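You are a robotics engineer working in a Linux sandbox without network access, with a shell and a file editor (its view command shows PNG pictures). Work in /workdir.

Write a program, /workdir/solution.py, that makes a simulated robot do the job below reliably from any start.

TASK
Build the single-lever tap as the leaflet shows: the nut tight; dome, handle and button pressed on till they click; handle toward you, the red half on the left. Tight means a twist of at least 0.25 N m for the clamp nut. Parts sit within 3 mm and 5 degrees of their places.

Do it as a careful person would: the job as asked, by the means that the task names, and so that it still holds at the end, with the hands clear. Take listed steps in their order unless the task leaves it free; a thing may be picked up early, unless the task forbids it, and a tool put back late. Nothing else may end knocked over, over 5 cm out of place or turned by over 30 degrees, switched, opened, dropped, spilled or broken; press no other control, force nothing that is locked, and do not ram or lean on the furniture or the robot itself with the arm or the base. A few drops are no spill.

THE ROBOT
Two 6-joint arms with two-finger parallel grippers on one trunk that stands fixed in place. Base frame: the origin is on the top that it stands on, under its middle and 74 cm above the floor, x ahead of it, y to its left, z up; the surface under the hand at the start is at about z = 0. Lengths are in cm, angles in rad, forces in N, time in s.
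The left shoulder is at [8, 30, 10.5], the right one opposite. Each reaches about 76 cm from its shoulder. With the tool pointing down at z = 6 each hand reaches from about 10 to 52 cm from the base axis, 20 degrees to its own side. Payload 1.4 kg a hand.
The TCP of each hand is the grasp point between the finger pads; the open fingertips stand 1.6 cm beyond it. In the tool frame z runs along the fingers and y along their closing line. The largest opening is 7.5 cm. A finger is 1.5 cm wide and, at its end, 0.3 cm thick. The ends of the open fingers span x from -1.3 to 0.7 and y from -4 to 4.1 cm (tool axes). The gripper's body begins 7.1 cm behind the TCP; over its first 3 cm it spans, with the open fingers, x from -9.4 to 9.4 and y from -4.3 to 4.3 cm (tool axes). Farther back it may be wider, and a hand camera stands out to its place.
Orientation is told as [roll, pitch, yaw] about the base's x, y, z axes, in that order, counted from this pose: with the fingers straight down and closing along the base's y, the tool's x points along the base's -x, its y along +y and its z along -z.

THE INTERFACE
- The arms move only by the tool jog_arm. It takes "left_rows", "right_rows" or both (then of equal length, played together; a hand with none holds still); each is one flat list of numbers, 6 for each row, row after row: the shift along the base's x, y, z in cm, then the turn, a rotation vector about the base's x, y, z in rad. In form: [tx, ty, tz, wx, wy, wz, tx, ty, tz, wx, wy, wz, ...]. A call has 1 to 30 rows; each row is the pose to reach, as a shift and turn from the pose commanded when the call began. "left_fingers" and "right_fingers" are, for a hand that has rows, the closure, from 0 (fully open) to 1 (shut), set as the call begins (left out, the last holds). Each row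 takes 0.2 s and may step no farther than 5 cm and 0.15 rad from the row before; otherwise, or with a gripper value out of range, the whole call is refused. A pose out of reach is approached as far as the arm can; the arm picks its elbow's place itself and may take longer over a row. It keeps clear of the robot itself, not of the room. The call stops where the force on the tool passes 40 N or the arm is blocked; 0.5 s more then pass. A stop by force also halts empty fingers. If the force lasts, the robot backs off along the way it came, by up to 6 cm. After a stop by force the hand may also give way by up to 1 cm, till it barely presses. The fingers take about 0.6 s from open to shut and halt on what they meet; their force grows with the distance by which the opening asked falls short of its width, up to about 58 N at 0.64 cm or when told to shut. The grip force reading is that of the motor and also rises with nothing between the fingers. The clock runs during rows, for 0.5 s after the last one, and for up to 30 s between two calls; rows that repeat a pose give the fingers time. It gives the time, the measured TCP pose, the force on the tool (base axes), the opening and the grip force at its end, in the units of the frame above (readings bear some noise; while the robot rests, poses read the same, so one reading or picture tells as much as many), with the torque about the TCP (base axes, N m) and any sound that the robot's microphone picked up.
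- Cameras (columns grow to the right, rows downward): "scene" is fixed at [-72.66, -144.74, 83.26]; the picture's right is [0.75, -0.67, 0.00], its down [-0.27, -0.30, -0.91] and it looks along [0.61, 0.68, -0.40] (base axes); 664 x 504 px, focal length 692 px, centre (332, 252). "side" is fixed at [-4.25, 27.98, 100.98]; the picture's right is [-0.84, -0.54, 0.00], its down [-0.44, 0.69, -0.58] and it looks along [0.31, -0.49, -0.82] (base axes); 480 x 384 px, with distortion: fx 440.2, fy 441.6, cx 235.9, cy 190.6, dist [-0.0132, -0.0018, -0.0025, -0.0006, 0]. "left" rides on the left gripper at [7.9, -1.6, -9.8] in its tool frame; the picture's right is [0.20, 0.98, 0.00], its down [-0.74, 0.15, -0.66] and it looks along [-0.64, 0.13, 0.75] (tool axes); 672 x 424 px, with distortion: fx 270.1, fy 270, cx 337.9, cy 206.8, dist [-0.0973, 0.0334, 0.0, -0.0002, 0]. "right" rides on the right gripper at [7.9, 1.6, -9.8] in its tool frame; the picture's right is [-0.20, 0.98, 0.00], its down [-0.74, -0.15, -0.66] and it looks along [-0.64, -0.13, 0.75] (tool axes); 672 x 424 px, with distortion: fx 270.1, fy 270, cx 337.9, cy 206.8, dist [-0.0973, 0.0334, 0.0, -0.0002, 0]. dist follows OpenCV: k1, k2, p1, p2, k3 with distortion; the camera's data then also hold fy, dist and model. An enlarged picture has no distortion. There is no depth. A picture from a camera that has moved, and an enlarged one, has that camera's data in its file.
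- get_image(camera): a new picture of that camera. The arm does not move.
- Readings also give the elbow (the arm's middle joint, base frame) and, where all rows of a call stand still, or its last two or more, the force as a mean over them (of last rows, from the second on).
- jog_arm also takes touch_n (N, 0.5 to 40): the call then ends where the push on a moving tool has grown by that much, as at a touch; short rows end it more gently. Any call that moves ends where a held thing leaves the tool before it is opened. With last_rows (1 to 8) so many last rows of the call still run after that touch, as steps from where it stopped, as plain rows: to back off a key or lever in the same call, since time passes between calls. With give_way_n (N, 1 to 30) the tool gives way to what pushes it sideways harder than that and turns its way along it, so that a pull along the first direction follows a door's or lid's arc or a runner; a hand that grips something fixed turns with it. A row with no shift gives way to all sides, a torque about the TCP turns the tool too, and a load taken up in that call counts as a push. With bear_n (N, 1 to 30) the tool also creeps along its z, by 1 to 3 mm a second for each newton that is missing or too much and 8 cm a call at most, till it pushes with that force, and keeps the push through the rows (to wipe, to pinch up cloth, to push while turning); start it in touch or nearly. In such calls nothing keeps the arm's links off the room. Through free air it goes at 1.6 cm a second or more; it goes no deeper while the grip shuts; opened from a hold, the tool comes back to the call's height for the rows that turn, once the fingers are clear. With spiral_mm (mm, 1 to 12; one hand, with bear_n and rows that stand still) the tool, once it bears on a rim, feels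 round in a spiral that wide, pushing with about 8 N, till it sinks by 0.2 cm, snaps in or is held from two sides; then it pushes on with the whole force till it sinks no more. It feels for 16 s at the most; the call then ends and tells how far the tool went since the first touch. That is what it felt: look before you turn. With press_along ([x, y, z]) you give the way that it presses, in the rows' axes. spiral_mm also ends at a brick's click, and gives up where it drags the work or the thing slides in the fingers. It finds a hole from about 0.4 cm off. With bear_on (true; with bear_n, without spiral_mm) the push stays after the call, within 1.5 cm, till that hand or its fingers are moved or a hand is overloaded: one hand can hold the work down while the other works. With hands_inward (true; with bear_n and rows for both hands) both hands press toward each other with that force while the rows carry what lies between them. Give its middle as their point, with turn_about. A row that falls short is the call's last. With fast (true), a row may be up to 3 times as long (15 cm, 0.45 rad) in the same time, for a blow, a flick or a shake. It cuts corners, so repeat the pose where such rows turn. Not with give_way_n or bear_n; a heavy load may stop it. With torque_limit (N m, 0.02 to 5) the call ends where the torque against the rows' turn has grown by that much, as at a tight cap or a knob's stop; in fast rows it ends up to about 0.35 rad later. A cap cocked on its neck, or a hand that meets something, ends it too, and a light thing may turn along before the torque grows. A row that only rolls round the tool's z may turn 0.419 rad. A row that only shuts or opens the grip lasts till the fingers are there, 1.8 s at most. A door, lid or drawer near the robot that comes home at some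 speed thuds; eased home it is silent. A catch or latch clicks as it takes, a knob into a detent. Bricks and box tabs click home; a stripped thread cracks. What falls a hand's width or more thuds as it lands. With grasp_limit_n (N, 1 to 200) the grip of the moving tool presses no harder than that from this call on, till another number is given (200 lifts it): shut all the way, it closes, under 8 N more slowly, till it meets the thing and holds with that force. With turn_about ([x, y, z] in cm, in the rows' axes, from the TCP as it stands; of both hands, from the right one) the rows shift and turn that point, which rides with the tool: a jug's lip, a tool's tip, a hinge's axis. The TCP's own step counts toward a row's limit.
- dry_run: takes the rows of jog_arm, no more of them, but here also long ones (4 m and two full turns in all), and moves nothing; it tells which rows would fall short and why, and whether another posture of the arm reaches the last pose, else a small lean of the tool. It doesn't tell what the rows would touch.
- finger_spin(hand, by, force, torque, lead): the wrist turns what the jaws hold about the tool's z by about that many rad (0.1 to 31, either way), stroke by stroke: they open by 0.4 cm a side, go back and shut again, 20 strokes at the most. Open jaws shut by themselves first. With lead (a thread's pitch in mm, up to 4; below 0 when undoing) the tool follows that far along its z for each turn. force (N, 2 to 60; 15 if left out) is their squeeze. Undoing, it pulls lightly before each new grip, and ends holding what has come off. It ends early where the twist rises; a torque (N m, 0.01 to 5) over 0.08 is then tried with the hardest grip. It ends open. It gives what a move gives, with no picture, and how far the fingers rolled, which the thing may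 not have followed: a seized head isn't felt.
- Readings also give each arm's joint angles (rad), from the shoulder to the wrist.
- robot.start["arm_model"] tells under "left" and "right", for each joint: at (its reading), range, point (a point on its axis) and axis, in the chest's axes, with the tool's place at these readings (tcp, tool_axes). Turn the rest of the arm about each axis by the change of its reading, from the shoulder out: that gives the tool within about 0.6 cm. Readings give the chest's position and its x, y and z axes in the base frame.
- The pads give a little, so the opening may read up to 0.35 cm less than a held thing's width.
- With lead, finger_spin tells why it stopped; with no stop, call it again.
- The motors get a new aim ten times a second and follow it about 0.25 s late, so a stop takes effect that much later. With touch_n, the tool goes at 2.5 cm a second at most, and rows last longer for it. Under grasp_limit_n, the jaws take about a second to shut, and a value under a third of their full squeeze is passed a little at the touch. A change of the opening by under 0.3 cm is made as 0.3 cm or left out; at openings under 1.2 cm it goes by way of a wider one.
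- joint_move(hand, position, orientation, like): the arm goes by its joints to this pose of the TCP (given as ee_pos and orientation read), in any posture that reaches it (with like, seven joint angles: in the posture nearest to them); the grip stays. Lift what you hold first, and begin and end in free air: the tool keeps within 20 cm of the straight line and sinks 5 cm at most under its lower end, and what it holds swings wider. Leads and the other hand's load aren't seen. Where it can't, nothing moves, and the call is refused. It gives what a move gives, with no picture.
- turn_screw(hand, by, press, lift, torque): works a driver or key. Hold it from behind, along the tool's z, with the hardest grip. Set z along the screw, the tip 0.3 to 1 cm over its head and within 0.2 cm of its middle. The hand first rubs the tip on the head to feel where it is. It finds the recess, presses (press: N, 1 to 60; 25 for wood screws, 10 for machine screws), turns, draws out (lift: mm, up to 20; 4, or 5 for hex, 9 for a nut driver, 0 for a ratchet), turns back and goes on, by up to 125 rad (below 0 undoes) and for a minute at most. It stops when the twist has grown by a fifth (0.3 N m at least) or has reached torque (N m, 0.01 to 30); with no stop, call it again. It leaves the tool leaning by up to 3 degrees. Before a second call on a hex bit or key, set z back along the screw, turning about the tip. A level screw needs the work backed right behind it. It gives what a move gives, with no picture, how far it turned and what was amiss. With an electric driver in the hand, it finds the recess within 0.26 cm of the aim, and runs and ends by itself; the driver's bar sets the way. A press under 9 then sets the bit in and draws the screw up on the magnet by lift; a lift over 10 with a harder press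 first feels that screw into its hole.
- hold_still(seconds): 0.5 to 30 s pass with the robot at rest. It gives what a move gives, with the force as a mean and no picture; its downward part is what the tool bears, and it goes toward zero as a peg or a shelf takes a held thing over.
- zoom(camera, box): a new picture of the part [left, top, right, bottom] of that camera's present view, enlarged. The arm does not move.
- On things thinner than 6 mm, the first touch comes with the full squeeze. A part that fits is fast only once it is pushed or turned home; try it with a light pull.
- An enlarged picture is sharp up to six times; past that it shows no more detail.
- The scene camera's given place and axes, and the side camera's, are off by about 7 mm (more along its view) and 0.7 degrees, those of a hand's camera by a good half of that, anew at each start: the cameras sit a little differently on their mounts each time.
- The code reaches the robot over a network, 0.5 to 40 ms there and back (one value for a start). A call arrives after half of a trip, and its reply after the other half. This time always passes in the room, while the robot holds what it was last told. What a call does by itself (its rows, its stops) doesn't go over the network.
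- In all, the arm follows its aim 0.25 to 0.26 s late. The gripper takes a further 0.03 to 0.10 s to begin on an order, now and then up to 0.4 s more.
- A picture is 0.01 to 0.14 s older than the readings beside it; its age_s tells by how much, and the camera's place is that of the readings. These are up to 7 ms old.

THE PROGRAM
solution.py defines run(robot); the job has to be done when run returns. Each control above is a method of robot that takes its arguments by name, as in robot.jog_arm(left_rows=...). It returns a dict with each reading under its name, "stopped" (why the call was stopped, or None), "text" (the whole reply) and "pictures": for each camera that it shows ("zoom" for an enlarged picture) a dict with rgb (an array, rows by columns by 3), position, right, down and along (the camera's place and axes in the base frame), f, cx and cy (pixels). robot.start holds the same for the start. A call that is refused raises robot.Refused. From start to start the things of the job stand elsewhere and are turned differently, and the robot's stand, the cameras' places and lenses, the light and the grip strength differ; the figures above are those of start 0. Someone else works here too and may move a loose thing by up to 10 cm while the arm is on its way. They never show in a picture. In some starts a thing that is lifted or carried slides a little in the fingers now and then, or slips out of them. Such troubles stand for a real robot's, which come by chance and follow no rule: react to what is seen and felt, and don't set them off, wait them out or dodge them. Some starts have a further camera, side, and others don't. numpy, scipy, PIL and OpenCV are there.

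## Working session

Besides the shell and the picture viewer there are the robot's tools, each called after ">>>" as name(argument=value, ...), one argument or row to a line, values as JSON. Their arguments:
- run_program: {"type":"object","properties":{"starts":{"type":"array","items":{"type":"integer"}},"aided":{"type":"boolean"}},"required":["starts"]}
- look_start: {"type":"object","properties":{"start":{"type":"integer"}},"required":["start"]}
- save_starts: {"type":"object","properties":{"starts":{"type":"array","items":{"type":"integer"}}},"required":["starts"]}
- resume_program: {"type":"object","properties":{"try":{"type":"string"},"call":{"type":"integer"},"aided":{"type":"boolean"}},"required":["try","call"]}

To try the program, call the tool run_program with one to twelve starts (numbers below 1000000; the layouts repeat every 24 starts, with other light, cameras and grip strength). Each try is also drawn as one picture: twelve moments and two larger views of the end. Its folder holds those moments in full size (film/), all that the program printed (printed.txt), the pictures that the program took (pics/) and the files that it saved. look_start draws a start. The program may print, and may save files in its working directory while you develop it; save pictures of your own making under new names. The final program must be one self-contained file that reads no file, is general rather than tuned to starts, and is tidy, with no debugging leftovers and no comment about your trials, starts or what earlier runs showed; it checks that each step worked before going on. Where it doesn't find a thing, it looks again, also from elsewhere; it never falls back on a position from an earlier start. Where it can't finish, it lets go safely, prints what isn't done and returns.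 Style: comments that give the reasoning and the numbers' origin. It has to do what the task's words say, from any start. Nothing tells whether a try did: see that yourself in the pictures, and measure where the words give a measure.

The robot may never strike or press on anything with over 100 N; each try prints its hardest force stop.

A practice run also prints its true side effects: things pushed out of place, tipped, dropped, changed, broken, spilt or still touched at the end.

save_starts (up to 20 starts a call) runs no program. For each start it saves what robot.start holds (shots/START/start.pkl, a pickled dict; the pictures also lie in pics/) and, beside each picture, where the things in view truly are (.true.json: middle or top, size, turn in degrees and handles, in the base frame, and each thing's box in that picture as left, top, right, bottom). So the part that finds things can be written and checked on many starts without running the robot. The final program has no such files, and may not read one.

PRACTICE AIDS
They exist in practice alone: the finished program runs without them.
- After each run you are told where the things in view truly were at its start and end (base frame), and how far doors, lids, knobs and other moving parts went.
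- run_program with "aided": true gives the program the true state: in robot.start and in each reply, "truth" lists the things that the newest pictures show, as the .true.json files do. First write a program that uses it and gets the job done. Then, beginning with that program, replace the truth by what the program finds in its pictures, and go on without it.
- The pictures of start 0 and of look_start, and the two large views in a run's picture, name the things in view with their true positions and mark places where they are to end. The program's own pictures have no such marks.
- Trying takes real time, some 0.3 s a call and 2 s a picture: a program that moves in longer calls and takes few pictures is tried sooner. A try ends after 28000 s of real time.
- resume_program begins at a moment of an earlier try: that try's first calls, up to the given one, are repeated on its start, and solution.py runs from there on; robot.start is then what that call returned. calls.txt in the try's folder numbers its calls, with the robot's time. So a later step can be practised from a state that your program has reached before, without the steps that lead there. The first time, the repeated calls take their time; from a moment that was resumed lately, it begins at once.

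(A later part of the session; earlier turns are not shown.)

```bash
cd /workdir; cat src/f_arm.py src/g_cell.py
```

```text
# -------------------------------------------------------------------- the arms
class Setback(Exception):
    """A step went wrong in a way that a fresh look and another try may mend."""


# The motors act as springs (N m a radian): their readings against the force, on pressing the table.
STIFFNESS = np.array([80.0, 80.0, 80.0, 10.0, 10.0, 10.0])
# A tremor of about twice each joint's friction (rad) lets the joints come to rest on their aim.
TREMOR = np.array([0.011, 0.012, 0.012, 0.02, 0.014, 0.016])
FULL_OPENING = 7.5


class Calibration:
    """A Kalman filter for how far each hand truly lies from its readings, and for the tap's place.

    For each arm: 6 joint offsets, 4 sags under its own weight, a lasting error of the camera's
    mount (6) and an error that holds only near the present posture (6).
    """
    SIZE = 22
    LOCAL = np.array([0.07] * 3 + [0.004] * 3)

    def __init__(self):
        self.x = np.r_[np.tile(np.r_[np.zeros(6), 1e-3, 1.5e-3, 8e-3, 7e-3, np.zeros(12)], 2), 0, 0, 0]
        deviation = np.r_[0.012, [0.02] * 5, 1e-3, 1.5e-3, 7e-3, 5e-3, [0.07] * 3, [0.006] * 3, self.LOCAL]
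        self.P = np.diag(np.r_[deviation, deviation, 1, 1, 1] ** 2)

    def tap_pose(self, x=None):
        px, py, yaw = (self.x if x is None else x)[-3:]
        return flat_pose(px, py, 0, yaw)

    def set_tap(self, arm, T):
        """Enters the tap where an arm sees it, so that its place shares that arm's errors."""
        share = -self.sensitivity(arm, T, False)[[0, 1, 5], :-3]
        self.x[-3:] = T[0, 3], T[1, 3], yaw_of(T)
        self.P[-3:, :-3] = share @ self.P[:-3, :-3]
        self.P[:-3, -3:] = self.P[-3:, :-3].T
        self.P[-3:, -3:] = self.P[-3:, :-3] @ share.T + np.diag([0.3, 0.3, 0.02]) ** 2

    def fade(self, arm, moved):
        """The local error is forgotten as the joints move on; any move may take up some play."""
        keep, part = 0.85 * math.exp(-moved / 0.4), slice(arm.offset + 16, arm.offset + 22)
        self.x[part] *= keep
        self.P[part] *= keep
        self.P[:, part] *= keep
        self.P[part, part] += np.diag(self.LOCAL ** 2) * (1 - keep ** 2)

    def sensitivity(self, arm, T, on_tap):
        """How the pose that a thing at T seems to have changes with each number of the filter."""
        q, J = arm.read_angles(), np.zeros((6, len(self.x)))
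        now, in_tap = arm.true_pose(q), inv(self.tap_pose()) @ T
        for k in [*range(arm.offset, arm.offset + self.SIZE), *((-3, -2, -1) if on_tap else ())]:
            x = self.x.copy()
            x[k] += 1e-6
            J[:, k] = gap(now @ inv(arm.true_pose(q, x)) @ (self.tap_pose(x) @ in_tap if on_tap else T), T) / 1e-6
        return J

    def update(self, J, S, seen, covariance):
        """Takes in a fit that began with covariance S, moved by `seen` and ended with `covariance`."""
        gain = self.P @ J.T @ np.linalg.inv(S)
        self.x += gain @ seen
        self.P -= gain @ (S - covariance) @ gain.T
        self.P = (self.P + self.P.T) / 2


class Arm:
    """One arm. Its methods take and give true poses; the calibration turns them into commands."""

    def __init__(self, cell, name):
        self.cell, self.name, start = cell, name, cell.robot.start
        self.side = 1 if name == "left" else -1
        self.offset = Calibration.SIZE * (name == "right")
        self.kin = Kinematics(start["arm_model"][name], np.array(start["chest position"]))
        self.lens = start["pictures"][name]
        self.aim = self.read_pose()
        self.held, self.in_hand = None, None
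        # The camera's place in tool axes as described; fit_mount corrects it.
        s = self.side
        axes = np.array([[0.203 * s, 0.979, 0], [-0.738, 0.153 * s, -0.657], [-0.643, 0.133 * s, 0.754]])
        self.mount = pose(Rotation.from_matrix(axes.T).as_matrix(), (7.9, -1.63 * s, -9.77))

    # ---- readings
    def reading(self, key):
        return self.cell.readings[f"{self.name}_{key}"]

    def read_pose(self):
        return pose(Rotation.from_euler("xyz", self.reading("orientation")).as_matrix() @ TOOL_DOWN,
                    self.reading("ee_pos"))

    def read_angles(self):
        return self.kin.inverse(self.read_pose())[0]

    @property
    def opening(self):
        return self.reading("opening")

    def errors(self, q, x=None):
        """The joints' offsets at this posture, and the error left in tool axes."""
        x = (self.cell.calibration.x if x is None else x)[self.offset:self.offset + Calibration.SIZE]
        return x[:6] + np.r_[0, x[6:10], 0] * self.kin.weight_torques(q), nudged(np.eye(4), x[10:16] + x[16:22])

    def true_pose(self, q=None, x=None):
        q = self.read_angles() if q is None else q
        offsets, rest = self.errors(q, x)
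        return self.kin.forward(q + offsets) @ rest

    def angles(self, T, force=0.0):
        """The joint command that brings the tool truly to T, and presses straight down there."""
        offsets, rest = self.errors(self.kin.inverse(T)[0])
        q = self.kin.inverse(T @ inv(rest))[0] - offsets
        if force:
            # The push acts along the axis of the held part, or else through the tool point.
            lever = np.zeros(3) if self.held is None else T[:3, :3] @ self.in_hand[:3, 3] / 100
            J = self.kin.jacobian(q)
            q = q + (J[:3].T @ (-force * UP) / 100 + J[3:].T @ np.cross(lever, -force * UP)) / STIFFNESS
        return q

    def wrench(self):
        """The force (N) and torque (N m) that the tool exerts, by how far the joints are wound up."""
        q = self.read_angles()
        J = self.kin.jacobian(q) / np.array([[100, 100, 100, 1, 1, 1]]).T
        return np.linalg.solve(J.T, STIFFNESS * (self.kin.inverse(self.aim)[0] - q))

    # ---- moves
    def run(self, commands, **options):
        """Plays joint commands as rows; gives the reason of a stop, or None."""
        limits = self.kin.limits
        poses, before = [self.aim], self.read_angles()
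        for T in self.kin.forward(np.clip(commands, limits[:, 0] + 0.005, limits[:, 1] - 0.005)):
            last, d = poses[-1], gap(T, poses[-1])
            count = math.ceil(max(norm(d[:3]) / 4.8, norm(d[3:]) / 0.14, 1e-9))
            poses += [nudged(last, d * k / count) for k in range(1, count + 1)]
        poses, stopped = poses[1:], None
        if "fingers" in options:
            options[f"{self.name}_fingers"] = options.pop("fingers")
        while poses and not stopped:
            now, poses = poses[:30], poses[30:]
            rows = np.concatenate([gap(T, self.aim) for T in now]).tolist()
            stopped = self.cell.call("jog_arm", **{f"{self.name}_rows": rows}, **options)["stopped"]
            self.aim = self.read_pose() if stopped else now[-1]
        self.cell.calibration.fade(self, norm(self.read_angles() - before))
        return stopped

    def tremor(self, q, strengths):
        """Joint offsets that swap their sign each row, combined so that the tool point hardly moves."""
        signs = np.array(list(itertools.product((1, -1), repeat=6))) * TREMOR
        quiet = signs[np.linalg.norm(signs @ self.kin.jacobian(q)[:3].T, axis=1).argmin()]
        return np.outer(np.array(strengths) * (-1) ** np.arange(len(strengths)), quiet)

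    def line_commands(self, T, speed):
        start = self.true_pose(self.kin.inverse(self.aim)[0])
        d = gap(T, start)
        # 0.2 s a row; a turn counts as the way of a point 15 cm off.
        count = math.ceil(max(norm(d[:3]), 15 * norm(d[3:])) / (0.2 * speed) + 0.5)
        return [self.angles(nudged(start, d * t)) for t in eased(count)]

    def line(self, T, speed=6.0, **options):
        return self.run(self.line_commands(T, speed), **options)

    def settle(self, T, tolerance=0.06, speed=6.0):
        """Goes straight to T through free air and comes to rest there in spite of friction."""
        for attempt in range(3):
            q = self.angles(T)
            fading = q + self.tremor(q, np.linspace(1, 0, 10))
            stopped = self.run([*self.line_commands(T, speed)[:-1], *fading])
            if stopped:
                raise Setback(stopped)
            d = gap(self.true_pose(), T)
            if norm(d[:3]) < tolerance and norm(d[3:]) < tolerance / 10:
                return
            if attempt and norm(d[:3]) > 1.0:
                raise Setback("the hand doesn't get to its place")
            # What is left after a tremor is load, not friction: take it into the aim.
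            self.aim = self.read_pose()

    def set_opening(self, opening, **options):
        q = self.kin.inverse(self.aim)[0]
        self.run([q] * 3, fingers=float(np.clip(1 - opening / 7.55, 0, 1)), **options)

    # ---- pictures
    def look(self, at=None, radius=None):
        """A picture of the hand's camera: all of it, or enlarged round a ball at `at`."""
        T = self.true_pose()
        if at is None:
            picture = self.cell.call("get_image", camera=self.name)["pictures"][self.name]
        else:
            box = zoom_box(self.lens, apply(inv(T @ self.mount), at), radius)
            picture = self.cell.call("zoom", camera=self.name, box=box)["pictures"]["zoom"]
        view = View(picture, T @ self.mount)
        other = self.cell.other(self)
        rods = MAST + arm_rods(other.kin, other.read_angles())
        robot = Shape(*(rod(a, b, r + 1) for a, b, r in rods),
                      *(moved(piece, other.true_pose()) for piece in hand_pieces(other.opening, 1)))
        view.blockers = [(Shape(*hand_pieces(self.opening, 0.12)), inv(self.mount)), (robot, inv(view.T))]
        return view

    def fit_mount(self, picture):
        """Finds where the camera sits on this start from the fingers that it sees; gives the score."""
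        view = View(picture, self.mount)
        fingers = Shape(*(finger(self.opening, side, count=6) for side in (1, -1)))
        fingers.creased[:] = False
        best = Fit(np.eye(4))
        for depth in (0, -0.4, 0.4, -0.8, 0.8):
            T = best_slide(view, fingers, pose(p=depth * self.mount[:3, 2]), 20).T
            fit = refine([view], fingers, T, spread(0.35, 0.004), (6, 4, 3, 2, 2), prior=np.eye(4))
            best = max(best, fit, key=lambda f: f.score)
        if best.score > 0.6:
            self.mount = inv(best.T) @ self.mount
        return best.score


def eased(count):
    """Shares of a way for `count` rows, with a gentle start and end."""
    pace = np.minimum(np.minimum(np.arange(1, count + 1), np.arange(count, 0, -1)) / 2.5, 1)
    return np.cumsum(pace) / pace.sum()


def zoom_box(lens, C, radius):
    """The part of a camera's picture that holds a ball at C (camera axes); six times is its limit."""
    height, width = lens["rgb"].shape[:2]
    x = C[:2] / max(C[2], 1.0)
    k1, k2 = (0, 0) if lens.get("dist") is None else lens["dist"][:2]
    r2 = min(x @ x, 1.5)
    uv = np.array([lens["cx"], lens["cy"]]) + lens["f"] * x * (1 + k1 * r2 + k2 * r2 * r2)
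    half = np.clip(lens["f"] * radius / max(C[2], 1.0), height / 12, height / 2 - 1) * np.array([width / height, 1])
    uv = np.clip(uv, half, (width, height) - half)
    return np.r_[uv - half, uv + half].tolist()
# ------------------------------------------------------------- the workplace
CLAMPED = spread(0.005, 0.0005)


class Thing:
    """Something on the table. T is its pose when last seen, and `quality` how well that is borne out."""
    # Right fits in enlarged pictures score about 0.7 to 0.95, wrong ones up to 0.6.
    SURE = 0.68

    def __init__(self, kind):
        self.kind, self.T, self.quality, self.fitted = kind, None, 0.0, False

    @property
    def sure(self):
        return self.quality >= self.SURE


class Cell:
    """The robot and what it knows of its surroundings."""

    def __init__(self, robot):
        self.robot, self.readings = robot, robot.start
        self.calibration = Calibration()
        self.arms = [Arm(self, name) for name in ("left", "right")]
        self.things = [Thing(kind) for kind in [*SOLIDS, "glide ring"] if kind != "tap"]
        self.tap_found = False
        self.walls, self.sounds, self.table = [], [], np.zeros((0, 2))
        self.stack = []  # (thing, pose in the tap's axes) of the parts that are on

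    def call(self, name, **arguments):
        try:
            reply = getattr(self.robot, name)(**arguments)
        except self.robot.Refused as refusal:
            raise Setback(f"{name} was refused: {refusal}") from None
        if "left_ee_pos" in reply:
            self.readings = reply
        self.sounds += [line for line in reply["text"].splitlines() if "sound" in line or "heard" in line]
        return reply

    @property
    def tap(self):
        return self.calibration.tap_pose()

    def other(self, arm):
        return self.arms[arm is self.arms[0]]

    def loose(self, but=None):
        held = [arm.held for arm in self.arms]
        return [t for t in self.things if t.T is not None and t is not but and t not in held and not t.fitted]

    def standing(self, but=None):
        """(kind, pose) of all that stands on the table."""
        return ([("tap", self.tap)] * self.tap_found + [(t.kind, self.tap @ T) for t, T in self.stack if t is not but]
                + [(t.kind, t.T) for t in self.loose(but)])

    def space(self, arm=None, but=None):
        """What an arm must keep clear of; without an arm, the other arm is left out."""
        rods = MAST + (arm_rods(self.other(arm).kin, self.other(arm).read_angles()) if arm else [])
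        solids = [s for kind, T in self.standing(but) for s in solids_at(kind, T)] + self.walls
        solids += [capsule(a, b, r + 1.5) for a, b, r in rods]
        if arm:
            solids.append(cuboid((-10.5, -7.5, -10), (2.5, 7.5, 2.6), self.other(arm).true_pose()))
        return Space(solids)

    def tap_shape(self, but=None):
        return Shape(*pieces_of("tap", 48), *(moved(piece, T) for t, T in self.stack if t is not but
                                             for piece in pieces_of(t.kind, 48)))

    # ---- measuring with a hand's camera
    def doubt(self, arm, T, freedom, on_tap=False):
        """Covariance of where a thing at T may seem to be: the arm's errors and its own freedom."""
        J = self.calibration.sensitivity(arm, T, on_tap)
        return J @ self.calibration.P @ J.T + freedom

    def learn(self, arm, view, fit, freedom, on_tap=False):
        """Corrects the calibration by the fit of a standing thing; gives its pose in the new frame."""
        in_camera, tap = inv(view.T) @ fit.T, self.tap
        J = self.calibration.sensitivity(arm, fit.prior, on_tap)
        self.calibration.update(J, J @ self.calibration.P @ J.T + freedom, gap(fit.T, fit.prior), fit.covariance)
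        # Loose things were placed by pictures that held the tap too, so they keep their places beside it.
        for thing in self.loose():
            thing.T = self.tap @ inv(tap) @ thing.T
        view.T = arm.true_pose() @ arm.mount
        return view.T @ in_camera

    def measure_tap(self, arm, view):
        others = [(shape_of(arm.held.kind), arm.true_pose() @ arm.in_hand)] if arm.held else []
        fit = search(view, self.tap_shape(), [self.tap], self.doubt(arm, self.tap, CLAMPED, True), others)
        if fit.score < 0.5 or fit.count < 40 or fit.surprise > 40:
            return None
        self.learn(arm, view, fit, CLAMPED, True)
        return fit

    def measure_held(self, arm, view, doubt=1.0):
        """Fits the held part. Between the pads it can shift, and turn about their closing line."""
        tool, kind = arm.true_pose(), arm.held.kind
        T = tool @ arm.in_hand
        in_tool = np.diag((doubt * np.array([0.3, 0.06, 0.3, 0.02, 0.07, 0.03])) ** 2)
        to_world = np.kron(np.eye(2), tool[:3, :3])
        to_world[:3, 3:] = np.cross(tool[:3, :3].T, T[:3, 3] - apply(tool, (0, 0, 1))).T
        covariance = to_world @ in_tool @ to_world.T + spread(0.02, 0.003, 0.03, T[:3, 2])
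        fit = search(view, shape_of(kind), [T], covariance)
        if fit.score < 0.5 or fit.count < 40:
            return None
        arm.in_hand = inv(tool) @ fit.T
        return fit


# ------------------------------------------------------------ ways for an arm
def room(arm, q, balls, space):
    """The least gap between the arm at joint angles (..., 6) and anything else."""
    T, points = arm.kin.chain(q)
    hand = carried(T, balls)
    every = np.concatenate([hand, link_balls(points)], -2)
    # The table's height is known better than the place of any thing, hence the 0.25 cm.
    table = (every[..., 2] - every[..., 3]).min(-1) + 0.25
    return np.minimum(np.minimum(space.clearance(every), table), own_clearance(arm.kin, points, hand))


def arm_balls(arm):
    balls = hand_balls(arm.opening)
    return balls if arm.held is None else np.concatenate([balls, part_balls(arm.held.kind, arm.in_hand)])


def tucked(arm, heading):
    """Joint angles with the hand drawn in high over the arm's foot."""
    q = arm.kin.inverse(tool_pose((arm.kin.base[0] + 17, arm.kin.base[1], 22), 0, 0.3))[0]
    return np.r_[heading, q[1:]]


def path_through(arm, corners, pace):
    """Joint angles along a broken line, `pace` cm apart as measured at the tool and the wrist."""
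    fine = np.concatenate([np.linspace(a, b, 12, endpoint=False) for a, b in zip(corners, corners[1:])]
                          + [[corners[-1]]])
    T, points = arm.kin.chain(fine)
    steps = np.maximum.reduce([np.linalg.norm(np.diff(T[:, :3, 3], axis=0), axis=1),
                               np.linalg.norm(np.diff(points[:, 3], axis=0), axis=1),
                               25 * np.abs(np.diff(fine, axis=0)).max(1)])
    way = np.r_[0, np.cumsum(steps + 1e-9)]
    at = way[-1] * eased(math.ceil(way[-1] / pace) + 3)
    return np.stack([np.interp(at, way, fine[:, j]) for j in range(6)], 1), way[-1]


def find_way(arm, goal):
    """Corners of a way in joint space to the angles `goal`: straight, or over raised and drawn-in postures."""
    start, space, balls = arm.read_angles(), arm.cell.space(arm), arm_balls(arm)
    ends = room(arm, np.array([start, goal]), balls, space)

    def via(q, rise, draw):
        q = q - rise * np.eye(6)[1]
        return np.clip(q + draw * (np.r_[tucked(arm, q[0])[:5], q[5]] - q), *arm.kin.limits.T)

    def cost(corners):
        path, length = path_through(arm, corners, 2.0)
        gaps = room(arm, path, balls, space)
        if gaps.min() < min(0.6, ends.min() - 0.05):
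            return math.inf
        # The soft arm trails and cuts corners by up to 2 cm, so narrower places count against a way.
        return length + 6 * (np.maximum(3.0 - gaps, 0) ** 2).sum()

    ways = [[start, goal]] + [[start, via(start, rise, draw), via(goal, rise, draw), goal]
                              for rise in (0.1, 0.22, 0.4, 0.65) for draw in (0, 0.5, 1)]
    ways += [[start, via(start, rise, 0), via(start, rise, 1), via(goal, rise, 1), via(goal, rise, 0), goal]
             for rise in (0.15, 0.4)]
    costs = [cost(way) for way in ways]
    chance = np.random.default_rng(0)
    while min(costs) == math.inf and len(ways) < 400:
        middle = [via(q + chance.normal(0, 0.25, 6), *chance.uniform(0, (0.7, 1))) for q in (start, goal)]
        ways.append([start, *middle, goal])
        costs.append(cost(ways[-1]))
    if min(costs) == math.inf:
        raise Setback("no free way for the arm")
    return ways[int(np.argmin(costs))]


def travel(arm, goal, **options):
    """Moves through free air to a true tool pose, or to joint angles."""
    goal = arm.angles(goal) if np.ndim(goal) == 2 else goal
    corners = [arm.kin.inverse(arm.aim)[0], *find_way(arm, goal)[1:]]
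    # 3.2 cm a row is 16 cm a second.
    stopped = arm.run(path_through(arm, corners, 3.2)[0], **options)
    if stopped:
        raise Setback(stopped)


def park(arm):
    """Draws an arm in and turns it away from the middle, as far as there is room."""
    candidates = np.array([tucked(arm, arm.side * a) for a in (1.1, 0.8, 0.5, 0.2, 1.4, 0, -0.3)])
    gaps = np.minimum(room(arm, candidates, hand_balls(FULL_OPENING), arm.cell.space(arm)), 4)
    goal = candidates[gaps.argmax()]
    if np.abs(goal - arm.read_angles()).max() > 0.1:
        travel(arm, goal)
```

```bash
cd /workdir; cat src/h_plan.py exp/dev.py exp/p2.py exp/p3.py exp/s2.py; cat /tmp/t4.py tools/sv.py tools/lib.py
```

```text
# ------------------------------------------------------------ choosing grasps
class Part:
    """How a kind of part is held and where it goes.

    width: across the grip. lows: heights over its underside for the fingertips' lowest corner.
    top: upper end of the gripped wall. entry: height of its underside over the table where the
    close fit begins. keyed: whether its turn matters.
    """

    def __init__(self, width, lows, top, entry, keyed):
        self.width, self.lows, self.top, self.entry, self.keyed = width, lows, top, entry, keyed


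PARTS = {
    "base ring": Part(5.8, (0.15,), 1.04, BODY_TOP, False),
    "glide ring": Part(5.42, (-0.3, 0.02), 0.35, BODY_TOP, False),
    "spout": Part(5.4, (2.0,), 4.68, BODY_TOP, True),
    "cartridge": Part(3.5, (2.65,), 3.5, BODY_TOP, True),
    "nut": Part(4.74, (0.7,), 2.6, BODY_TOP, False),
    "dome": Part(5.48, (1.0,), 2.9, 11.9, False),
    "handle": Part(4.48, (0.25,), 1.6, 14.0, True),
    "button": Part(2.0, (0.15,), 0.9, 15.15, True),
}
# The leaflet's order, with the height of each part's underside when it is home.
STEPS = [("base ring", 1.8), ("glide ring", 2.9), ("spout", 3.3), ("glide ring", 8.1), ("cartridge", 8.0),
         ("nut", 9.3), ("dome", 8.5), ("handle", 12.7), ("button", 14.6)]
# With this lean the wrist's centre is right over the fingertips: a push then hardly bends the wrist.
BEST_LEAN = 0.24
LEANS = (-0.3, -0.15, 0.0, 0.12, BEST_LEAN, 0.36, 0.48, 0.6, 0.72, 0.82)
HOVER = 5.0


def wide_opening(kind):
    return min(PARTS[kind].width + 1.8, FULL_OPENING)


def pad_grasp(point, R, depth):
    """The tool pose that puts the pads, `depth` behind the fingertips, on a point."""
    return pose(R, np.array(point) - R @ [0.05, 0, TIP - depth])


_grasps = {}


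def grasps_of(kind):
    """Tool poses in the part's axes, a number for each that only their turn about z shares, and a cost."""
    if kind not in _grasps:
        part, rows = PARTS[kind], []
        for style, (low, lean) in enumerate(itertools.product(part.lows, LEANS)):
            depth = min(0.7, (part.top - low) / 2)
            # A fingertip is 1.06 cm wide, so its lower corner hangs by half of that times the lean.
            height = low + depth * math.cos(lean) + 0.53 * abs(math.sin(lean))
            if height < part.top + 0.25:
                cost = 2.5 * (lean - BEST_LEAN) ** 2 + 1.5 * (low != part.lows[0])
                rows += [(pad_grasp((0, 0, height), tool_pose(UP, a, lean)[:3, :3], depth), style, cost)
                         for a in np.arange(24) * math.pi / 12]
        G, style, cost = (np.array(column) for column in zip(*rows))
        if len(SOLIDS[kind]) > 1:
            free = Space(SOLIDS[kind][1:]).clearance(carried(G, hand_balls(part.width))) > 0.3
            G, style, cost = G[free], style[free], cost[free]
        _grasps[kind] = G, style, cost
    return _grasps[kind]


def raised(T, heights):
    """Poses (..., 4, 4) at each of the heights over them, as a new first axis."""
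    out = np.repeat(T[None], len(heights), 0)
    out[..., 2, 3] += np.reshape(heights, (-1,) + (1,) * (T.ndim - 2))
    return out


def reach_cost(arm, T, heights):
    q, margin = arm.kin.inverse(raised(T, heights))
    # Offsets and the wind-up for a push need about 0.06 rad of each joint's range.
    return np.where(margin > 0.06, 0.1 / np.maximum(margin, 0.06) + 0.12 * q[..., 5] ** 2, np.inf).max(0)


def pose_cost(arm, T, heights, balls, space):
    """How hard it is for the tool to stand at the poses (n, 4, 4) and over them; inf if it can't."""
    cost = reach_cost(arm, T, heights)
    ok = np.isfinite(cost)
    if ok.any():
        gaps = room(arm, arm.kin.inverse(raised(T[ok], heights))[0], balls, space).min(0)
        cost[ok] += np.where(gaps > 0.18, 0.25 / np.maximum(gaps, 0.18), np.inf)
    return cost


def stack_top(cell):
    return max([BODY_TOP] + [T[2, 3] + shape_of(t.kind).vertices[:, 2].max() for t, T in cell.stack
                             if t.kind != "spout"])


class Plan:
    """One transfer: the arm, its tool pose in the part's axes, and where the part goes.

    A final plan ends on the tap, and its target is in the tap's axes.
    """

    def __init__(self, cost, arm, grasp, target, final):
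        self.cost, self.arm, self.grasp, self.target, self.final = cost, arm, grasp, target, final


def fitting_costs(cell, arm, thing, seat):
    """For each grasp the cost of fitting the part with it, and the part's pose on the tap then."""
    G, style, _ = grasps_of(thing.kind)
    part, home = PARTS[thing.kind], pose(p=(0, 0, seat))
    # The palm meets the body's top before a ring is at the very bottom; it slides the rest.
    heights = (max(3.4 - seat, 0), stack_top(cell) + 1.2 - seat)
    cost = pose_cost(arm, cell.tap @ home @ G, heights, hand_balls(part.width + 0.8), cell.space(but=thing))
    best = np.arange(len(G))
    if not part.keyed:
        best = np.array([np.where(style == s, cost, np.inf).argmin() for s in style])
    return np.where(style[best] == style, cost[best], np.inf), home @ G[best] @ np.linalg.inv(G)


def choose_plan(cell, thing, seat):
    G, _, bias = grasps_of(thing.kind)
    balls, space = hand_balls(wide_opening(thing.kind)), cell.space()
    plans = []
    for arm in cell.arms:
        pick = bias + pose_cost(arm, thing.T @ G, (0, 1.5, HOVER), balls, space)
        fit, targets = fitting_costs(cell, arm, thing, seat)
        k = (pick + fit).argmin()
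        plans.append(Plan(pick[k] + fit[k], arm, G[k], targets[k], True))
    best = min(plans, key=lambda plan: plan.cost)
    if best.cost == math.inf:
        raise Setback(f"no way to take the {thing.kind}")
    return best
import pickle, os, time, sys, json, glob
np.set_printoptions(precision=2,suppress=True,linewidth=200)
START=int(os.getcwd().split('start')[-1].split('_')[0]) if 'start' in os.getcwd() else 0
_out=open('out.txt','w'); _S={'n':0,'k':0,'cell':None}
def say(*a):
    c=_S['cell']; print('[%d %.0fs]'%(_S['n'],c.readings['clock'] if c else 0),*a,file=_out,flush=True)
def g6(d): return np.r_[d[:3],np.degrees(d[3:])].round(2)
_call=Cell.call
def call(self,name,**k):
    _S['cell']=self; r=_call(self,name,**k); _S['n']+=1
    if 'truth' in r: _S['truth']=r['truth']
    extra=[l for l in r['text'].splitlines() if not l.startswith(('left_','right_','chest','clock','left joints','right joints'))]
    if extra and name not in('zoom','get_image'): say('  TEXT',name,' | '.join(extra)[:300])
    return r
Cell.call=call
def overlay(view,bodies,tag):
    im=view.rgb.copy()
    for sh,T in bodies:
        e=view.edge_points(sh,T,4)
        for (u,v) in e['uv']:
            im[int(v+.5),int(u+.5)]=(255,0,255)
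    _S['k']+=1; cv2.imwrite('o%03d_%03d_%s.jpg'%(_S['k'],_S['n'],tag),im[...,::-1],[cv2.IMWRITE_JPEG_QUALITY,92])
def logged(name,show):
    f=globals()[name]
    def g(*a,**k):
        r=f(*a,**k); show(r,*a,**k); return r
    globals()[name]=g
def keep(view,sh,f,name,text=''):
    say('   fit',name,'score %.2f n %d surprise %.0f'%(f.score,f.count,f.surprise),g6(gap(f.T,f.prior)),text,'o%d'%(_S['k']+1))
    overlay(view,[(sh,f.T)],name.replace(' ',''))
def miss(kind,T):
    c=lambda T: apply(T,(7.6,0,4.5)) if kind=='spout' else apply(T,(7,0,0)) if kind=='peg board' else T[:3,3]
    L=[true_pose_of(t) for t in saved_truth(START) if KINDS[t['name']]==kind]
    if not L: return 0,0
    B=min(L,key=lambda B:norm(c(B)-c(T)))
    if kind=='spout' and abs(B[2,2])<.5: return norm((c(B)-c(T))[:2]),math.degrees(tilt_of(T)-tilt_of(B))
    return norm((c(B)-c(T))[:2]),math.degrees(wrap(math.atan2(T[1,0],T[0,0])-math.atan2(B[1,0],B[0,0])))
_search=search; _S['quiet']=0
def search(view,shape,poses,covariance,others=(),keep_=2,**k):
    f=_search(view,shape,poses,covariance,others,k.get('keep',keep_))
    if not _S['quiet']: keep(view,shape,f,next((k[0] for k,s in _shapes.items() if s is shape),'tap'))
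    return f
def quiet(name):
    f=globals()[name]
    def g(*a,**k):
        _S['quiet']+=1
        try: return f(*a,**k)
        finally: _S['quiet']-=1
    globals()[name]=g
quiet('examine'); quiet('check_known')
logged('rated',lambda f,sight,kind,fit: hasattr(f,'view') and keep(f.view,shape_of(kind),f,kind,'col %.2f share %.2f EX q %.2f range %.0f off %.1f yaw %.0f'%(f.colour,f.share,f.quality,norm(f.T[:3,3]-f.view.eye),*miss(kind,f.T))))
logged('offers',lambda r,cell,arm,sight,kind,rests: r and say('   offers',kind,['%.2f/%.2f off %.0f'%(f.quality,f.colour,miss(kind,f.T)[0]) for f in r]))
def _known(r,cell,arm,sight): _S['sight']=sight
logged('check_known',_known)
def _scan(r,cell,arm,**k):
    v=_S['sight'].view; b=v.blockers; v.blockers=b[:2]
    overlay(v,[(sh,v.T@A) for sh,A in b[2:]],'scan')
    say('SCAN',arm.name,arm.read_angles(),'trusted',_S['sight'].trusted,'missing',[t.kind for t in cell.things if not t.sure],'o%d'%_S['k'])
logged('scan',_scan)
KINDS={'base ring':'base ring','glide ring':'glide ring','tap spout':'spout','tap cartridge':'cartridge','clamp nut':'nut','dome cover':'dome','tap handle':'handle','red and blue button':'button','single-lever tap leaflet':'leaflet','peg board':'peg board','ribbed board':'ribbed board'}
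def true_pose_of(t):
    k=KINDS[t['name']]; c=np.array(t['centre']); yaw=math.radians(t['yaw'])
    if k=='leaflet': return flat_pose(c[0],c[1],0,yaw)@flat_pose(0,-9.65,0,-math.pi/2)
    if k=='peg board': return flat_pose(c[0],c[1],0,yaw)@flat_pose(7,0,0,math.pi)
    if k=='ribbed board': return flat_pose(c[0],c[1],0,yaw)
    R=rot([0,0,yaw-math.pi/2])
    if k=='spout':
        R=R@rot([0,math.radians(t['tilt']),0]); return pose(R,c-R@[7.6,0,4.5])
    if k=='handle': c=c-R@[3.1,0,0]
    return pose(R,(c[0],c[1],t['foot_top_z'][0]))
def saved_truth(s):
    T={}
    for f in glob.glob(f'/workdir/shots/{s%24}/pics/*.true.json'):
        for t in json.load(open(f))['things']: T[(t['name'],tuple(t['centre']))]=t
    return list(T.values())
def show_truth(name=''):
    for t in _S.get('truth',[]):
        if name in t['name']: say('   TRUE',t['name'],t['centre'],'yaw',t['yaw'],'tilt',t['tilt'],t['foot_top_z'])
import io
class _P(pickle.Pickler):
    def persistent_id(self,o):
        if isinstance(o,type) and globals().get(o.__name__) is o: return ('cls',o.__name__)
        if o is _S.get('robot'): return ('robot',)
class _U(pickle.Unpickler):
    def persistent_load(self,p): return globals()[p[1]] if p[0]=='cls' else _S['robot']
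def checkpoint(tag,state):
    with open('ck_%s.pkl'%tag,'wb') as f: _P(f).dump((state,_S['n'],_S['cell'].readings['clock']))
    say('CHECKPOINT',tag,'call',_S['n'])
def resumed(robot):
    """the state of the checkpoint named in /workdir/resume.txt, if this is a resumed try"""
    _S['robot']=robot
    if robot.start.get('clock',1)==0: return None
    state,_S['n'],clock=_U(open('/workdir/'+open('/workdir/resume.txt').read().strip(),'rb')).load()
    return state
TAPS={0:(36.8,-25.6,180),9:(36.5,19.45,136)}
def begin(robot):
    cell=Cell(robot); _S['cell']=cell
    for a in cell.arms: a.fit_mount(robot.start['pictures'][a.name])
    cell.things=[Thing(KINDS[t['name']],true_pose_of(t),.5) for t in saved_truth(START)]
    x,y,a=TAPS[START%24]; cell.calibration.set_tap(flat_pose(x,y,0,math.radians(a)))
    L=[t.T for t in cell.things if t.kind=='leaflet'][0]; c=apply(L,(-19.3,0,0)); a=round(yaw_of(L)/(math.pi/4))*math.pi/4
    cell.walls=[cuboid((-50,-200,-10),(0,200,200),flat_pose(c[0],c[1],0,a))]
    return cell
def study(cell,arm):
    h=math.atan2(*(cell.tap[:2,3]-arm.kin.base)[::-1])
    for dy,lean in ((0,.25),(-1.0,.15),(1.0,.15)):
        T=tool_pose(cell.tap[:3,3]+[-2.5*math.cos(h+dy),-2.5*math.sin(h+dy),14.5],h+dy,lean)
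        if arm.kin.inverse(T)[1]<.03: say('skip'); continue
        travel(arm,T); cell.measure_tap(arm,arm.look()); say('tap',cell.calibration.x[-3:])
def pick(cell,thing,seat):
    for k in range(4):
        plan=choose_plan(cell,thing,seat); arm=plan.arm; park(cell.other(arm))
        say('plan',thing.kind,arm.name,round(plan.cost,2),'lean',round(math.asin(-plan.grasp[2,0]),2),arm.kin.inverse(thing.T@plan.grasp))
        travel(arm,shifted(thing.T@plan.grasp,HOVER*UP),fingers=1-wide_opening(thing.kind)/7.55)
        sh=shape_of(thing.kind); view=arm.look(apply(thing.T,sh.middle),sh.radius+1.5)
        fit=cell.measure(arm,view,sh,[thing.T],spread((thing.doubt,thing.doubt,.03 if thing.kind!='spout' else .3),.003 if thing.kind!='spout' else .05,.1))
        if not fit: raise Setback('not seen')
        d=gap(fit.T,thing.T); thing.T=fit.T
        if norm(d[:3])<1.2: break
    T=thing.T@plan.grasp
    arm.settle(shifted(T,2.0*UP),.15); arm.settle(T,.08,4)
    say('at grasp',g6(gap(arm.true_pose(),T)))
    arm.set_opening(0); say('opening',arm.opening,arm.reading('grasp_force'),g6(gap(arm.true_pose(),T)))
    arm.held,arm.in_hand=thing,inv(arm.true_pose())@thing.T
    arm.line(shifted(T,HOVER*UP),5)
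    cell.measure_held(arm,arm.look(apply(arm.true_pose()@arm.in_hand,sh.middle),min(sh.radius,5)+1)); show_truth(thing.kind)
    say('opening',arm.opening)
    return plan
def goal(cell,plan,z,turn=0): return cell.tap@flat_pose(0,0,z-plan.target[2,3],turn)@plan.target
def at(cell,arm,plan,z,turn=0): return goal(cell,plan,z,turn)@inv(arm.in_hand)
def see(cell,arm,z):
    view=arm.look(cell.tap[:3,3]+z*UP,4.5)
    cell.measure_held(arm,view,.5); cell.measure_tap(arm,view)
def align(cell,arm,plan,z,tol=.07):
    for k in range(4):
        see(cell,arm,z-.5)
        d=gap(arm.true_pose()@arm.in_hand,goal(cell,plan,z)); say('align',z,g6(d))
        if norm(d[:2])<tol and abs(d[2])<.2 and norm(d[3:5])<.012 and abs(d[5])<.02: return
        T=at(cell,arm,plan,z); q=arm.angles(T)
        arm.run([*arm.line_commands(T,4)[:-1],*(q+arm.tremor(q,np.linspace(1,0,10)))]); arm.aim=arm.read_pose()
def state(cell,arm,plan,tag):
    P=inv(cell.tap)@arm.true_pose()@arm.in_hand
    say(tag,'z %.2f'%P[2,3],g6(gap(P,shifted(plan.target,(P[2,3]-plan.target[2,3])*UP))),'W',arm.wrench(),'F',arm.reading('ft_force'),arm.reading('wrist_torque'),'op',arm.opening)
    return P[2,3]
def play(cell,arm,plan,zs,Fs,turns=0,tr=.8,**o):
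    zs,Fs,turns=np.broadcast_arrays(zs,Fs,turns)
    qs=np.array([arm.angles(at(cell,arm,plan,z,t),F) for z,F,t in zip(zs,Fs,turns)]); qs=np.r_[qs,qs[-1:],qs[-1:]]; n=len(qs)
    return arm.run(qs+arm.tremor(qs[0],tr*np.minimum(np.arange(n)[::-1]/4,1)),**o)
def engage(cell,arm,plan,entry):
    for attempt in range(4):
        align(cell,arm,plan,entry+.4)
        z=state(cell,arm,plan,'before')
        play(cell,arm,plan,np.r_[np.linspace(z,entry-.1,5),[entry-.1]*6],np.r_[[0]*5,1,2,3,4,4,4]); z=state(cell,arm,plan,'engaged?')
        if z<entry-.35: return z
        see(cell,arm,z); z=state(cell,arm,plan,'stuck'); show_truth(arm.held.kind)
        arm.line(at(cell,arm,plan,entry+.4),3)
    raise Setback('no entry')
def put(cell,thing,seat,plan):
    arm=plan.arm; part=PARTS[thing.kind]; top=stack_top(cell)
    travel(arm,at(cell,arm,plan,top+1.5))
    if top>part.entry+.1:
        align(cell,arm,plan,top+.5,.12)
    z=engage(cell,arm,plan,part.entry)
    low=max(seat,2.9)
    play(cell,arm,plan,np.linspace(z,z-.3,4),0); see(cell,arm,z); z=state(cell,arm,plan,'on')
    play(cell,arm,plan,np.linspace(z,low,int((z-low)/.5)+3),0); z=state(cell,arm,plan,'down')
    if low==seat: play(cell,arm,plan,[low]*4,[2,4,4,4]); z=state(cell,arm,plan,'push4')
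    return z
def release(cell,arm,thing,plan,z):
    arm.run([arm.angles(at(cell,arm,plan,z))]*2)
    see(cell,arm,z+1); z=state(cell,arm,plan,'end'); show_truth(thing.kind)
    T=arm.true_pose()
    arm.set_opening(min(PARTS[thing.kind].width+1.4,7.5)); arm.held=None; thing.fitted=True
    cell.stack.append((thing,plan.target))
    arm.line(shifted(T,max(stack_top(cell)+3-T[2,3],3)*UP),5)
    show_truth(thing.kind)
def portraits(cell,arm):
    h=math.atan2(*(cell.tap[:2,3]-arm.kin.base)[::-1]); top=stack_top(cell); k=0
    for dy,lean,back,up in ((0,.35,2.5,3),(-1.1,.3,3.5,3),(1.1,.3,3.5,3),(0,.75,7,-1)):
        T=tool_pose(cell.tap[:3,3]+[-back*math.cos(h+dy),-back*math.sin(h+dy),top+up],h+dy,lean)
        try:
            if arm.kin.inverse(T)[1]<.03: raise Setback('reach')
            travel(arm,T,fingers=0)
        except Setback as e: say('skip',e); continue
        cell.measure_tap(arm,arm.look(cell.tap[:3,3]+(top/2+1.5)*UP,top/2+.5)); say('portrait',_S['k'])
def run(robot):
    st=resumed(robot)
    if st: cell=_S['cell']=st['cell']; cell.readings=robot.start
    else:
        cell=begin(robot)
        arm=min(cell.arms,key=lambda a:norm(a.kin.base-cell.tap[:2,3]))
        for a in cell.arms: a.line(shifted(a.true_pose(),1.5*UP))
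        study(cell,arm); portraits(cell,arm)
    for i in range(len(cell.stack),6):
        kind,seat=STEPS[i]
        checkpoint('step%d'%i,dict(cell=cell))
        thing=[t for t in cell.loose() if t.kind==kind][0]
        plan=pick(cell,thing,seat); arm=plan.arm
        if kind=='nut':
            travel(arm,at(cell,arm,plan,stack_top(cell)+1.5)); align(cell,arm,plan,stack_top(cell)+.5,.12)
            checkpoint('nut',dict(cell=cell,plan=plan)); return
        z=put(cell,thing,seat,plan)
        release(cell,arm,thing,plan,z)
        if i>=2: portraits(cell,arm)
def run(robot):
    st=resumed(robot); cell=_S['cell']=st['cell']; cell.readings=robot.start; plan=st['plan']; arm=plan.arm; _S['n']=319
    thing=arm.held; arm.held=None; thing.fitted=True; cell.stack.append((thing,flat_pose(0,0,9.2))); arm.aim=arm.read_pose()
    cell.stack[2]=(cell.stack[2][0],pose(rot([0,.031,.028]),(-.07,0,3.37)))
    arm.settle(shifted(arm.true_pose(),1*UP),.2)
    portraits(cell,arm)
    for i in range(6,9):
        kind,seat=STEPS[i]
        checkpoint('step%d'%i,dict(cell=cell))
        thing=[t for t in cell.loose() if t.kind==kind][0]
        plan=pick(cell,thing,seat); arm=plan.arm; part=PARTS[kind]; top=stack_top(cell)
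        travel(arm,at(cell,arm,plan,top+1.5))
        if top>part.entry+.1: align(cell,arm,plan,top+.5,.15)
        align(cell,arm,plan,part.entry+.4); checkpoint('over%d'%i,dict(cell=cell,plan=plan))
        z=state(cell,arm,plan,'before')
        play(cell,arm,plan,np.r_[np.linspace(z,part.entry-.1,5),[part.entry-.1]*6],np.r_[[0]*5,1,2,3,4,4,4]); z=state(cell,arm,plan,'engaged?')
        see(cell,arm,z); show_truth(kind)
        for k in range(5):
            play(cell,arm,plan,np.linspace(z,z-.8,5),0); z0=z; z=state(cell,arm,plan,'down')
            if z>z0-.4: break
        see(cell,arm,z); z=state(cell,arm,plan,'seen'); show_truth(kind)
        for F in (5,8,12,16,20,25,30):
            n=len(cell.sounds); play(cell,arm,plan,[z]*3,F,tr=.5); state(cell,arm,plan,'push %d'%F)
            if len(cell.sounds)>n: break
        see(cell,arm,z); show_truth(kind)
        play(cell,arm,plan,[seat]*4,np.linspace(F,0,4),tr=0); z=state(cell,arm,plan,'eased')
        release(cell,arm,thing,plan,z)
        portraits(cell,arm)
def run(robot):
    cell=Cell(robot); _S['cell']=cell; t0=time.process_time()
    try: wake_up(cell); survey(cell,cell.things)
    except Setback as e: say('FAILED',e)
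    say('RESULT cpu %.0f'%(time.process_time()-t0),'tap',cell.calibration.x[-3:],'walls',[(round(math.degrees(yaw_of(w[0]))),round(float(w[0][:3,0]@w[0][:3,3]-w[1][0]))) for w in cell.walls],
        ' '.join('%s %.1f/%.0f'%(t.kind[:5],*miss(t.kind,t.T)) for t in cell.things if t.T is not None))
import sys; sys.path.insert(0,'/workdir/tools')
from sv import *
for s in range(12):
    out=[]
    for i,(cell,arm,tag,v) in enumerate(survey_views(s,'A')):
        S=Sight(v); cs=S.candidates('tap',0,2)
        for T in cs[:1]:
            f=[rated(S,'tap',refine([v],shape_of('tap',24),A,cell.doubt(arm,A,freedom_of('tap')),(10,7,5,3,2))) for A in variants('tap',T)[::2]]
            b=max(f,key=lambda f:f.quality)
            out.append('%d: %.2f/%.2f/%.2f -> %.2f/%.2f/%.2f (%.0f)'%(i,f[0].quality,f[0].score,f[0].colour,b.quality,b.score,b.colour,math.degrees(yaw_of(b.T))%180))
    print(s,' | '.join(out))
import sys; sys.path.insert(0,'/workdir/tools')
from lib import *
def load_survey(s):
    f=sorted(glob.glob(f'/workdir/runs/*_start{s}/survey.pkl'))[-1]
    return pickle.load(open(f,'rb'))
if __name__=='__main__':
    s=int(sys.argv[1]); st,log=load_survey(s)
    ims=[p['rgb'][::-1,::-1] for c,t,p,r in log if t==sys.argv[2]]
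    print([(c,t) for c,t,p,r in log])
    H,W=ims[0].shape[:2]; cols=3
    while len(ims)%cols: ims.append(ims[0]*0)
    M=np.vstack([np.hstack(ims[i:i+cols]) for i in range(0,len(ims),cols)])
    Image.fromarray(M).save('/tmp/m.png')
src=open('/workdir/exp/dev.py').read()
exec(src[src.index('KINDS='):src.index('def show_truth')])
class FakeRobot:
    def __init__(s,start): s.start=start
def survey_views(s,tags='AB',cal=True):
    """yields (cell, arm, tag, view) with the cell's readings set to those of the picture"""
    st,log=load_survey(s); cell=Cell(FakeRobot(st))
    for a in cell.arms: a.fit_mount(st['pictures'][a.name])
    for c,t,p,r in log:
        if t not in tags: continue
        cell.readings=r; arm=cell.arms[c=='right']; T=arm.true_pose(); cell.calibration.fade(arm,1.)
        cell.robot.get_image=lambda camera,p=p: dict(pictures={camera:p},text='')
        yield cell,arm,t,arm.look()
import glob,json,pickle,sys,os,time
for _p in sorted(glob.glob('/workdir/src/*.py')):
    exec(compile(open(_p).read(),_p,'exec'))
sys.path.insert(0,'/workdir/tools')
from mont import mont
from PIL import Image
np.set_printoptions(precision=3,suppress=True,linewidth=170)
def load_start(s): return pickle.load(open(f'/workdir/shots/{s}/start.pkl','rb'))
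def load_truth(s):
    T={}
    for f in glob.glob(f'/workdir/shots/{s}/pics/*.true.json'):
        for t in json.load(open(f))['things']: T[(t['name'],tuple(t['centre']))]=t
    return list(T.values())
def load_pic(f):
    d=json.load(open(f[:-4]+'.json')); d['rgb']=np.array(Image.open(f).convert('RGB')); return d
```

```bash
cd /workdir; time python /tmp/t4.py
```

```text
0 0: 0.65/0.68/0.74 -> 0.65/0.68/0.74 (88) | 1: 0.00/0.02/0.54 -> 0.01/0.11/0.50 (31) | 2: 0.00/0.06/0.53 -> 0.01/0.11/0.54 (90) | 4: 0.15/0.33/0.59 -> 0.18/0.33/0.62 (14) | 5: 0.41/0.48/0.70 -> 0.41/0.48/0.70 (180) | 6: 0.40/0.42/0.73 -> 0.40/0.42/0.73 (176) | 7: 0.14/0.54/0.56 -> 0.14/0.54/0.56 (1)
1 0: 0.27/0.35/0.65 -> 0.30/0.36/0.69 (176) | 1: 0.33/0.34/0.74 -> 0.42/0.45/0.78 (180) | 2: 0.03/0.12/0.53 -> 0.07/0.21/0.54 (168) | 3: 0.08/0.37/0.49 -> 0.08/0.37/0.49 (72) | 5: 0.01/0.03/0.56 -> 0.02/0.10/0.53 (120) | 6: 0.48/0.72/0.61 -> 0.52/0.81/0.60 (0) | 7: 0.20/0.46/0.59 -> 0.20/0.46/0.59 (89)
2 0: 0.51/0.51/0.76 -> 0.51/0.51/0.76 (134) | 1: 0.38/0.40/0.76 -> 0.38/0.40/0.76 (133) | 2: 0.01/0.18/0.51 -> 0.04/0.31/0.50 (30) | 3: 0.08/0.36/0.51 -> 0.08/0.42/0.49 (139) | 5: 0.50/0.51/0.80 -> 0.58/0.65/0.71 (49) | 6: 0.14/0.30/0.54 -> 0.14/0.30/0.54 (4)
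3 0: 0.29/0.33/0.70 -> 0.29/0.33/0.70 (153) | 1: 0.73/0.77/0.80 -> 0.73/0.77/0.80 (133) | 2: 0.02/0.26/0.54 -> 0.02/0.26/0.54 (42) | 3: 0.01/0.16/0.54 -> 0.02/0.25/0.50 (144) | 4: 0.41/0.42/0.76 -> 0.46/0.47/0.77 (35) | 5: 0.15/0.36/0.53 -> 0.15/0.36/0.53 (178)
4 0: 0.39/0.39/0.76 -> 0.39/0.39/0.76 (149) | 1: 0.38/0.38/0.76 -> 0.38/0.40/0.73 (180) | 2: 0.10/0.25/0.55 -> 0.10/0.25/0.55 (117) | 3: 0.01/0.07/0.49 -> 0.01/0.12/0.44 (8) | 4: 0.01/0.15/0.52 -> 0.01/0.15/0.52 (4) | 5: 0.42/0.52/0.67 -> 0.52/0.52/0.77 (58) | 6: 0.12/0.22/0.56 -> 0.12/0.22/0.56 (163)
5 0: 0.30/0.39/0.66 -> 0.31/0.42/0.64 (164) | 1: 0.12/0.48/0.58 -> 0.12/0.48/0.58 (89) | 2: 0.08/0.37/0.54 -> 0.09/0.45/0.50 (178) | 3: 0.01/0.07/0.49 -> 0.01/0.11/0.49 (156) | 4: 0.02/0.09/0.51 -> 0.02/0.09/0.51 (64) | 5: 0.61/0.92/0.61 -> 0.61/0.92/0.61 (178) | 6: 0.39/0.40/0.75 -> 0.40/0.41/0.78 (55) | 7: 0.60/0.82/0.64 -> 0.60/0.82/0.64 (177)
6 0: 0.34/0.34/0.78 -> 0.52/0.52/0.76 (2) | 1: 0.82/0.89/0.72 -> 0.82/0.89/0.72 (3) | 2: 0.65/0.92/0.63 -> 0.65/0.92/0.63 (3) | 3: 0.03/0.12/0.55 -> 0.03/0.12/0.55 (173) | 5: 0.02/0.13/0.54 -> 0.03/0.22/0.49 (159) | 6: 0.80/0.96/0.69 -> 0.80/0.96/0.69 (1) | 7: 0.17/0.67/0.53 -> 0.17/0.67/0.53 (162)
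7 0: 0.48/0.50/0.78 -> 0.48/0.50/0.78 (42) | 1: 0.04/0.14/0.50 -> 0.06/0.25/0.47 (136) | 2: 0.28/0.29/0.78 -> 0.33/0.38/0.78 (47) | 3: 0.54/0.67/0.68 -> 0.54/0.67/0.68 (45) | 4: 0.34/0.39/0.70 -> 0.34/0.39/0.70 (152)
8 0: 0.29/0.30/0.85 -> 0.29/0.30/0.85 (165) | 1: 0.35/0.37/0.75 -> 0.35/0.37/0.75 (151) | 2: 0.05/0.42/0.59 -> 0.07/0.43/0.59 (31) | 3: -0.00/0.00/0.52 -> 0.00/0.00/0.52 (128) | 5: 0.48/0.50/0.74 -> 0.50/0.53/0.72 (67) | 6: 0.12/0.31/0.56 -> 0.21/0.50/0.56 (2)
9 0: 0.38/0.38/0.79 -> 0.38/0.38/0.79 (156) | 1: 0.83/0.83/0.76 -> 0.83/0.83/0.76 (140) | 2: 0.17/0.42/0.64 -> 0.17/0.42/0.64 (136) | 3: 0.01/0.04/0.51 -> 0.01/0.04/0.51 (82) | 4: 0.01/0.09/0.48 -> 0.01/0.21/0.47 (121) | 5: 0.37/0.41/0.73 -> 0.45/0.49/0.71 (169) | 6: 0.13/0.28/0.52 -> 0.13/0.28/0.52 (177)
10 0: 0.40/0.49/0.67 -> 0.40/0.49/0.67 (96) | 1: 0.06/0.46/0.56 -> 0.09/0.39/0.54 (99) | 2: 0.03/0.28/0.54 -> 0.03/0.28/0.54 (61) | 3: 0.00/0.00/0.54 -> 0.00/0.05/0.49 (150) | 4: 0.07/0.24/0.54 -> 0.07/0.28/0.52 (120) | 5: 0.50/0.50/0.76 -> 0.50/0.50/0.76 (173) | 6: 0.53/0.53/0.76 -> 0.53/0.53/0.76 (172) | 7: 0.49/0.50/0.79 -> 0.49/0.50/0.79 (174)
11 0: 0.49/0.53/0.71 -> 0.49/0.53/0.71 (94) | 1: 0.06/0.33/0.55 -> 0.06/0.48/0.48 (105) | 2: 0.01/0.11/0.54 -> 0.01/0.10/0.50 (121) | 3: 0.00/0.02/0.54 -> 0.00/0.07/0.44 (161) | 4: 0.04/0.16/0.53 -> 0.05/0.23/0.49 (137) | 5: 0.44/0.45/0.75 -> 0.44/0.45/0.75 (178) | 6: 0.46/0.93/0.58 -> 0.46/0.93/0.58 (178) | 7: 0.84/0.89/0.75 -> 0.84/0.89/0.75 (179)
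real	0m20.120s
user	0m20.288s
sys	0m0.259s
```

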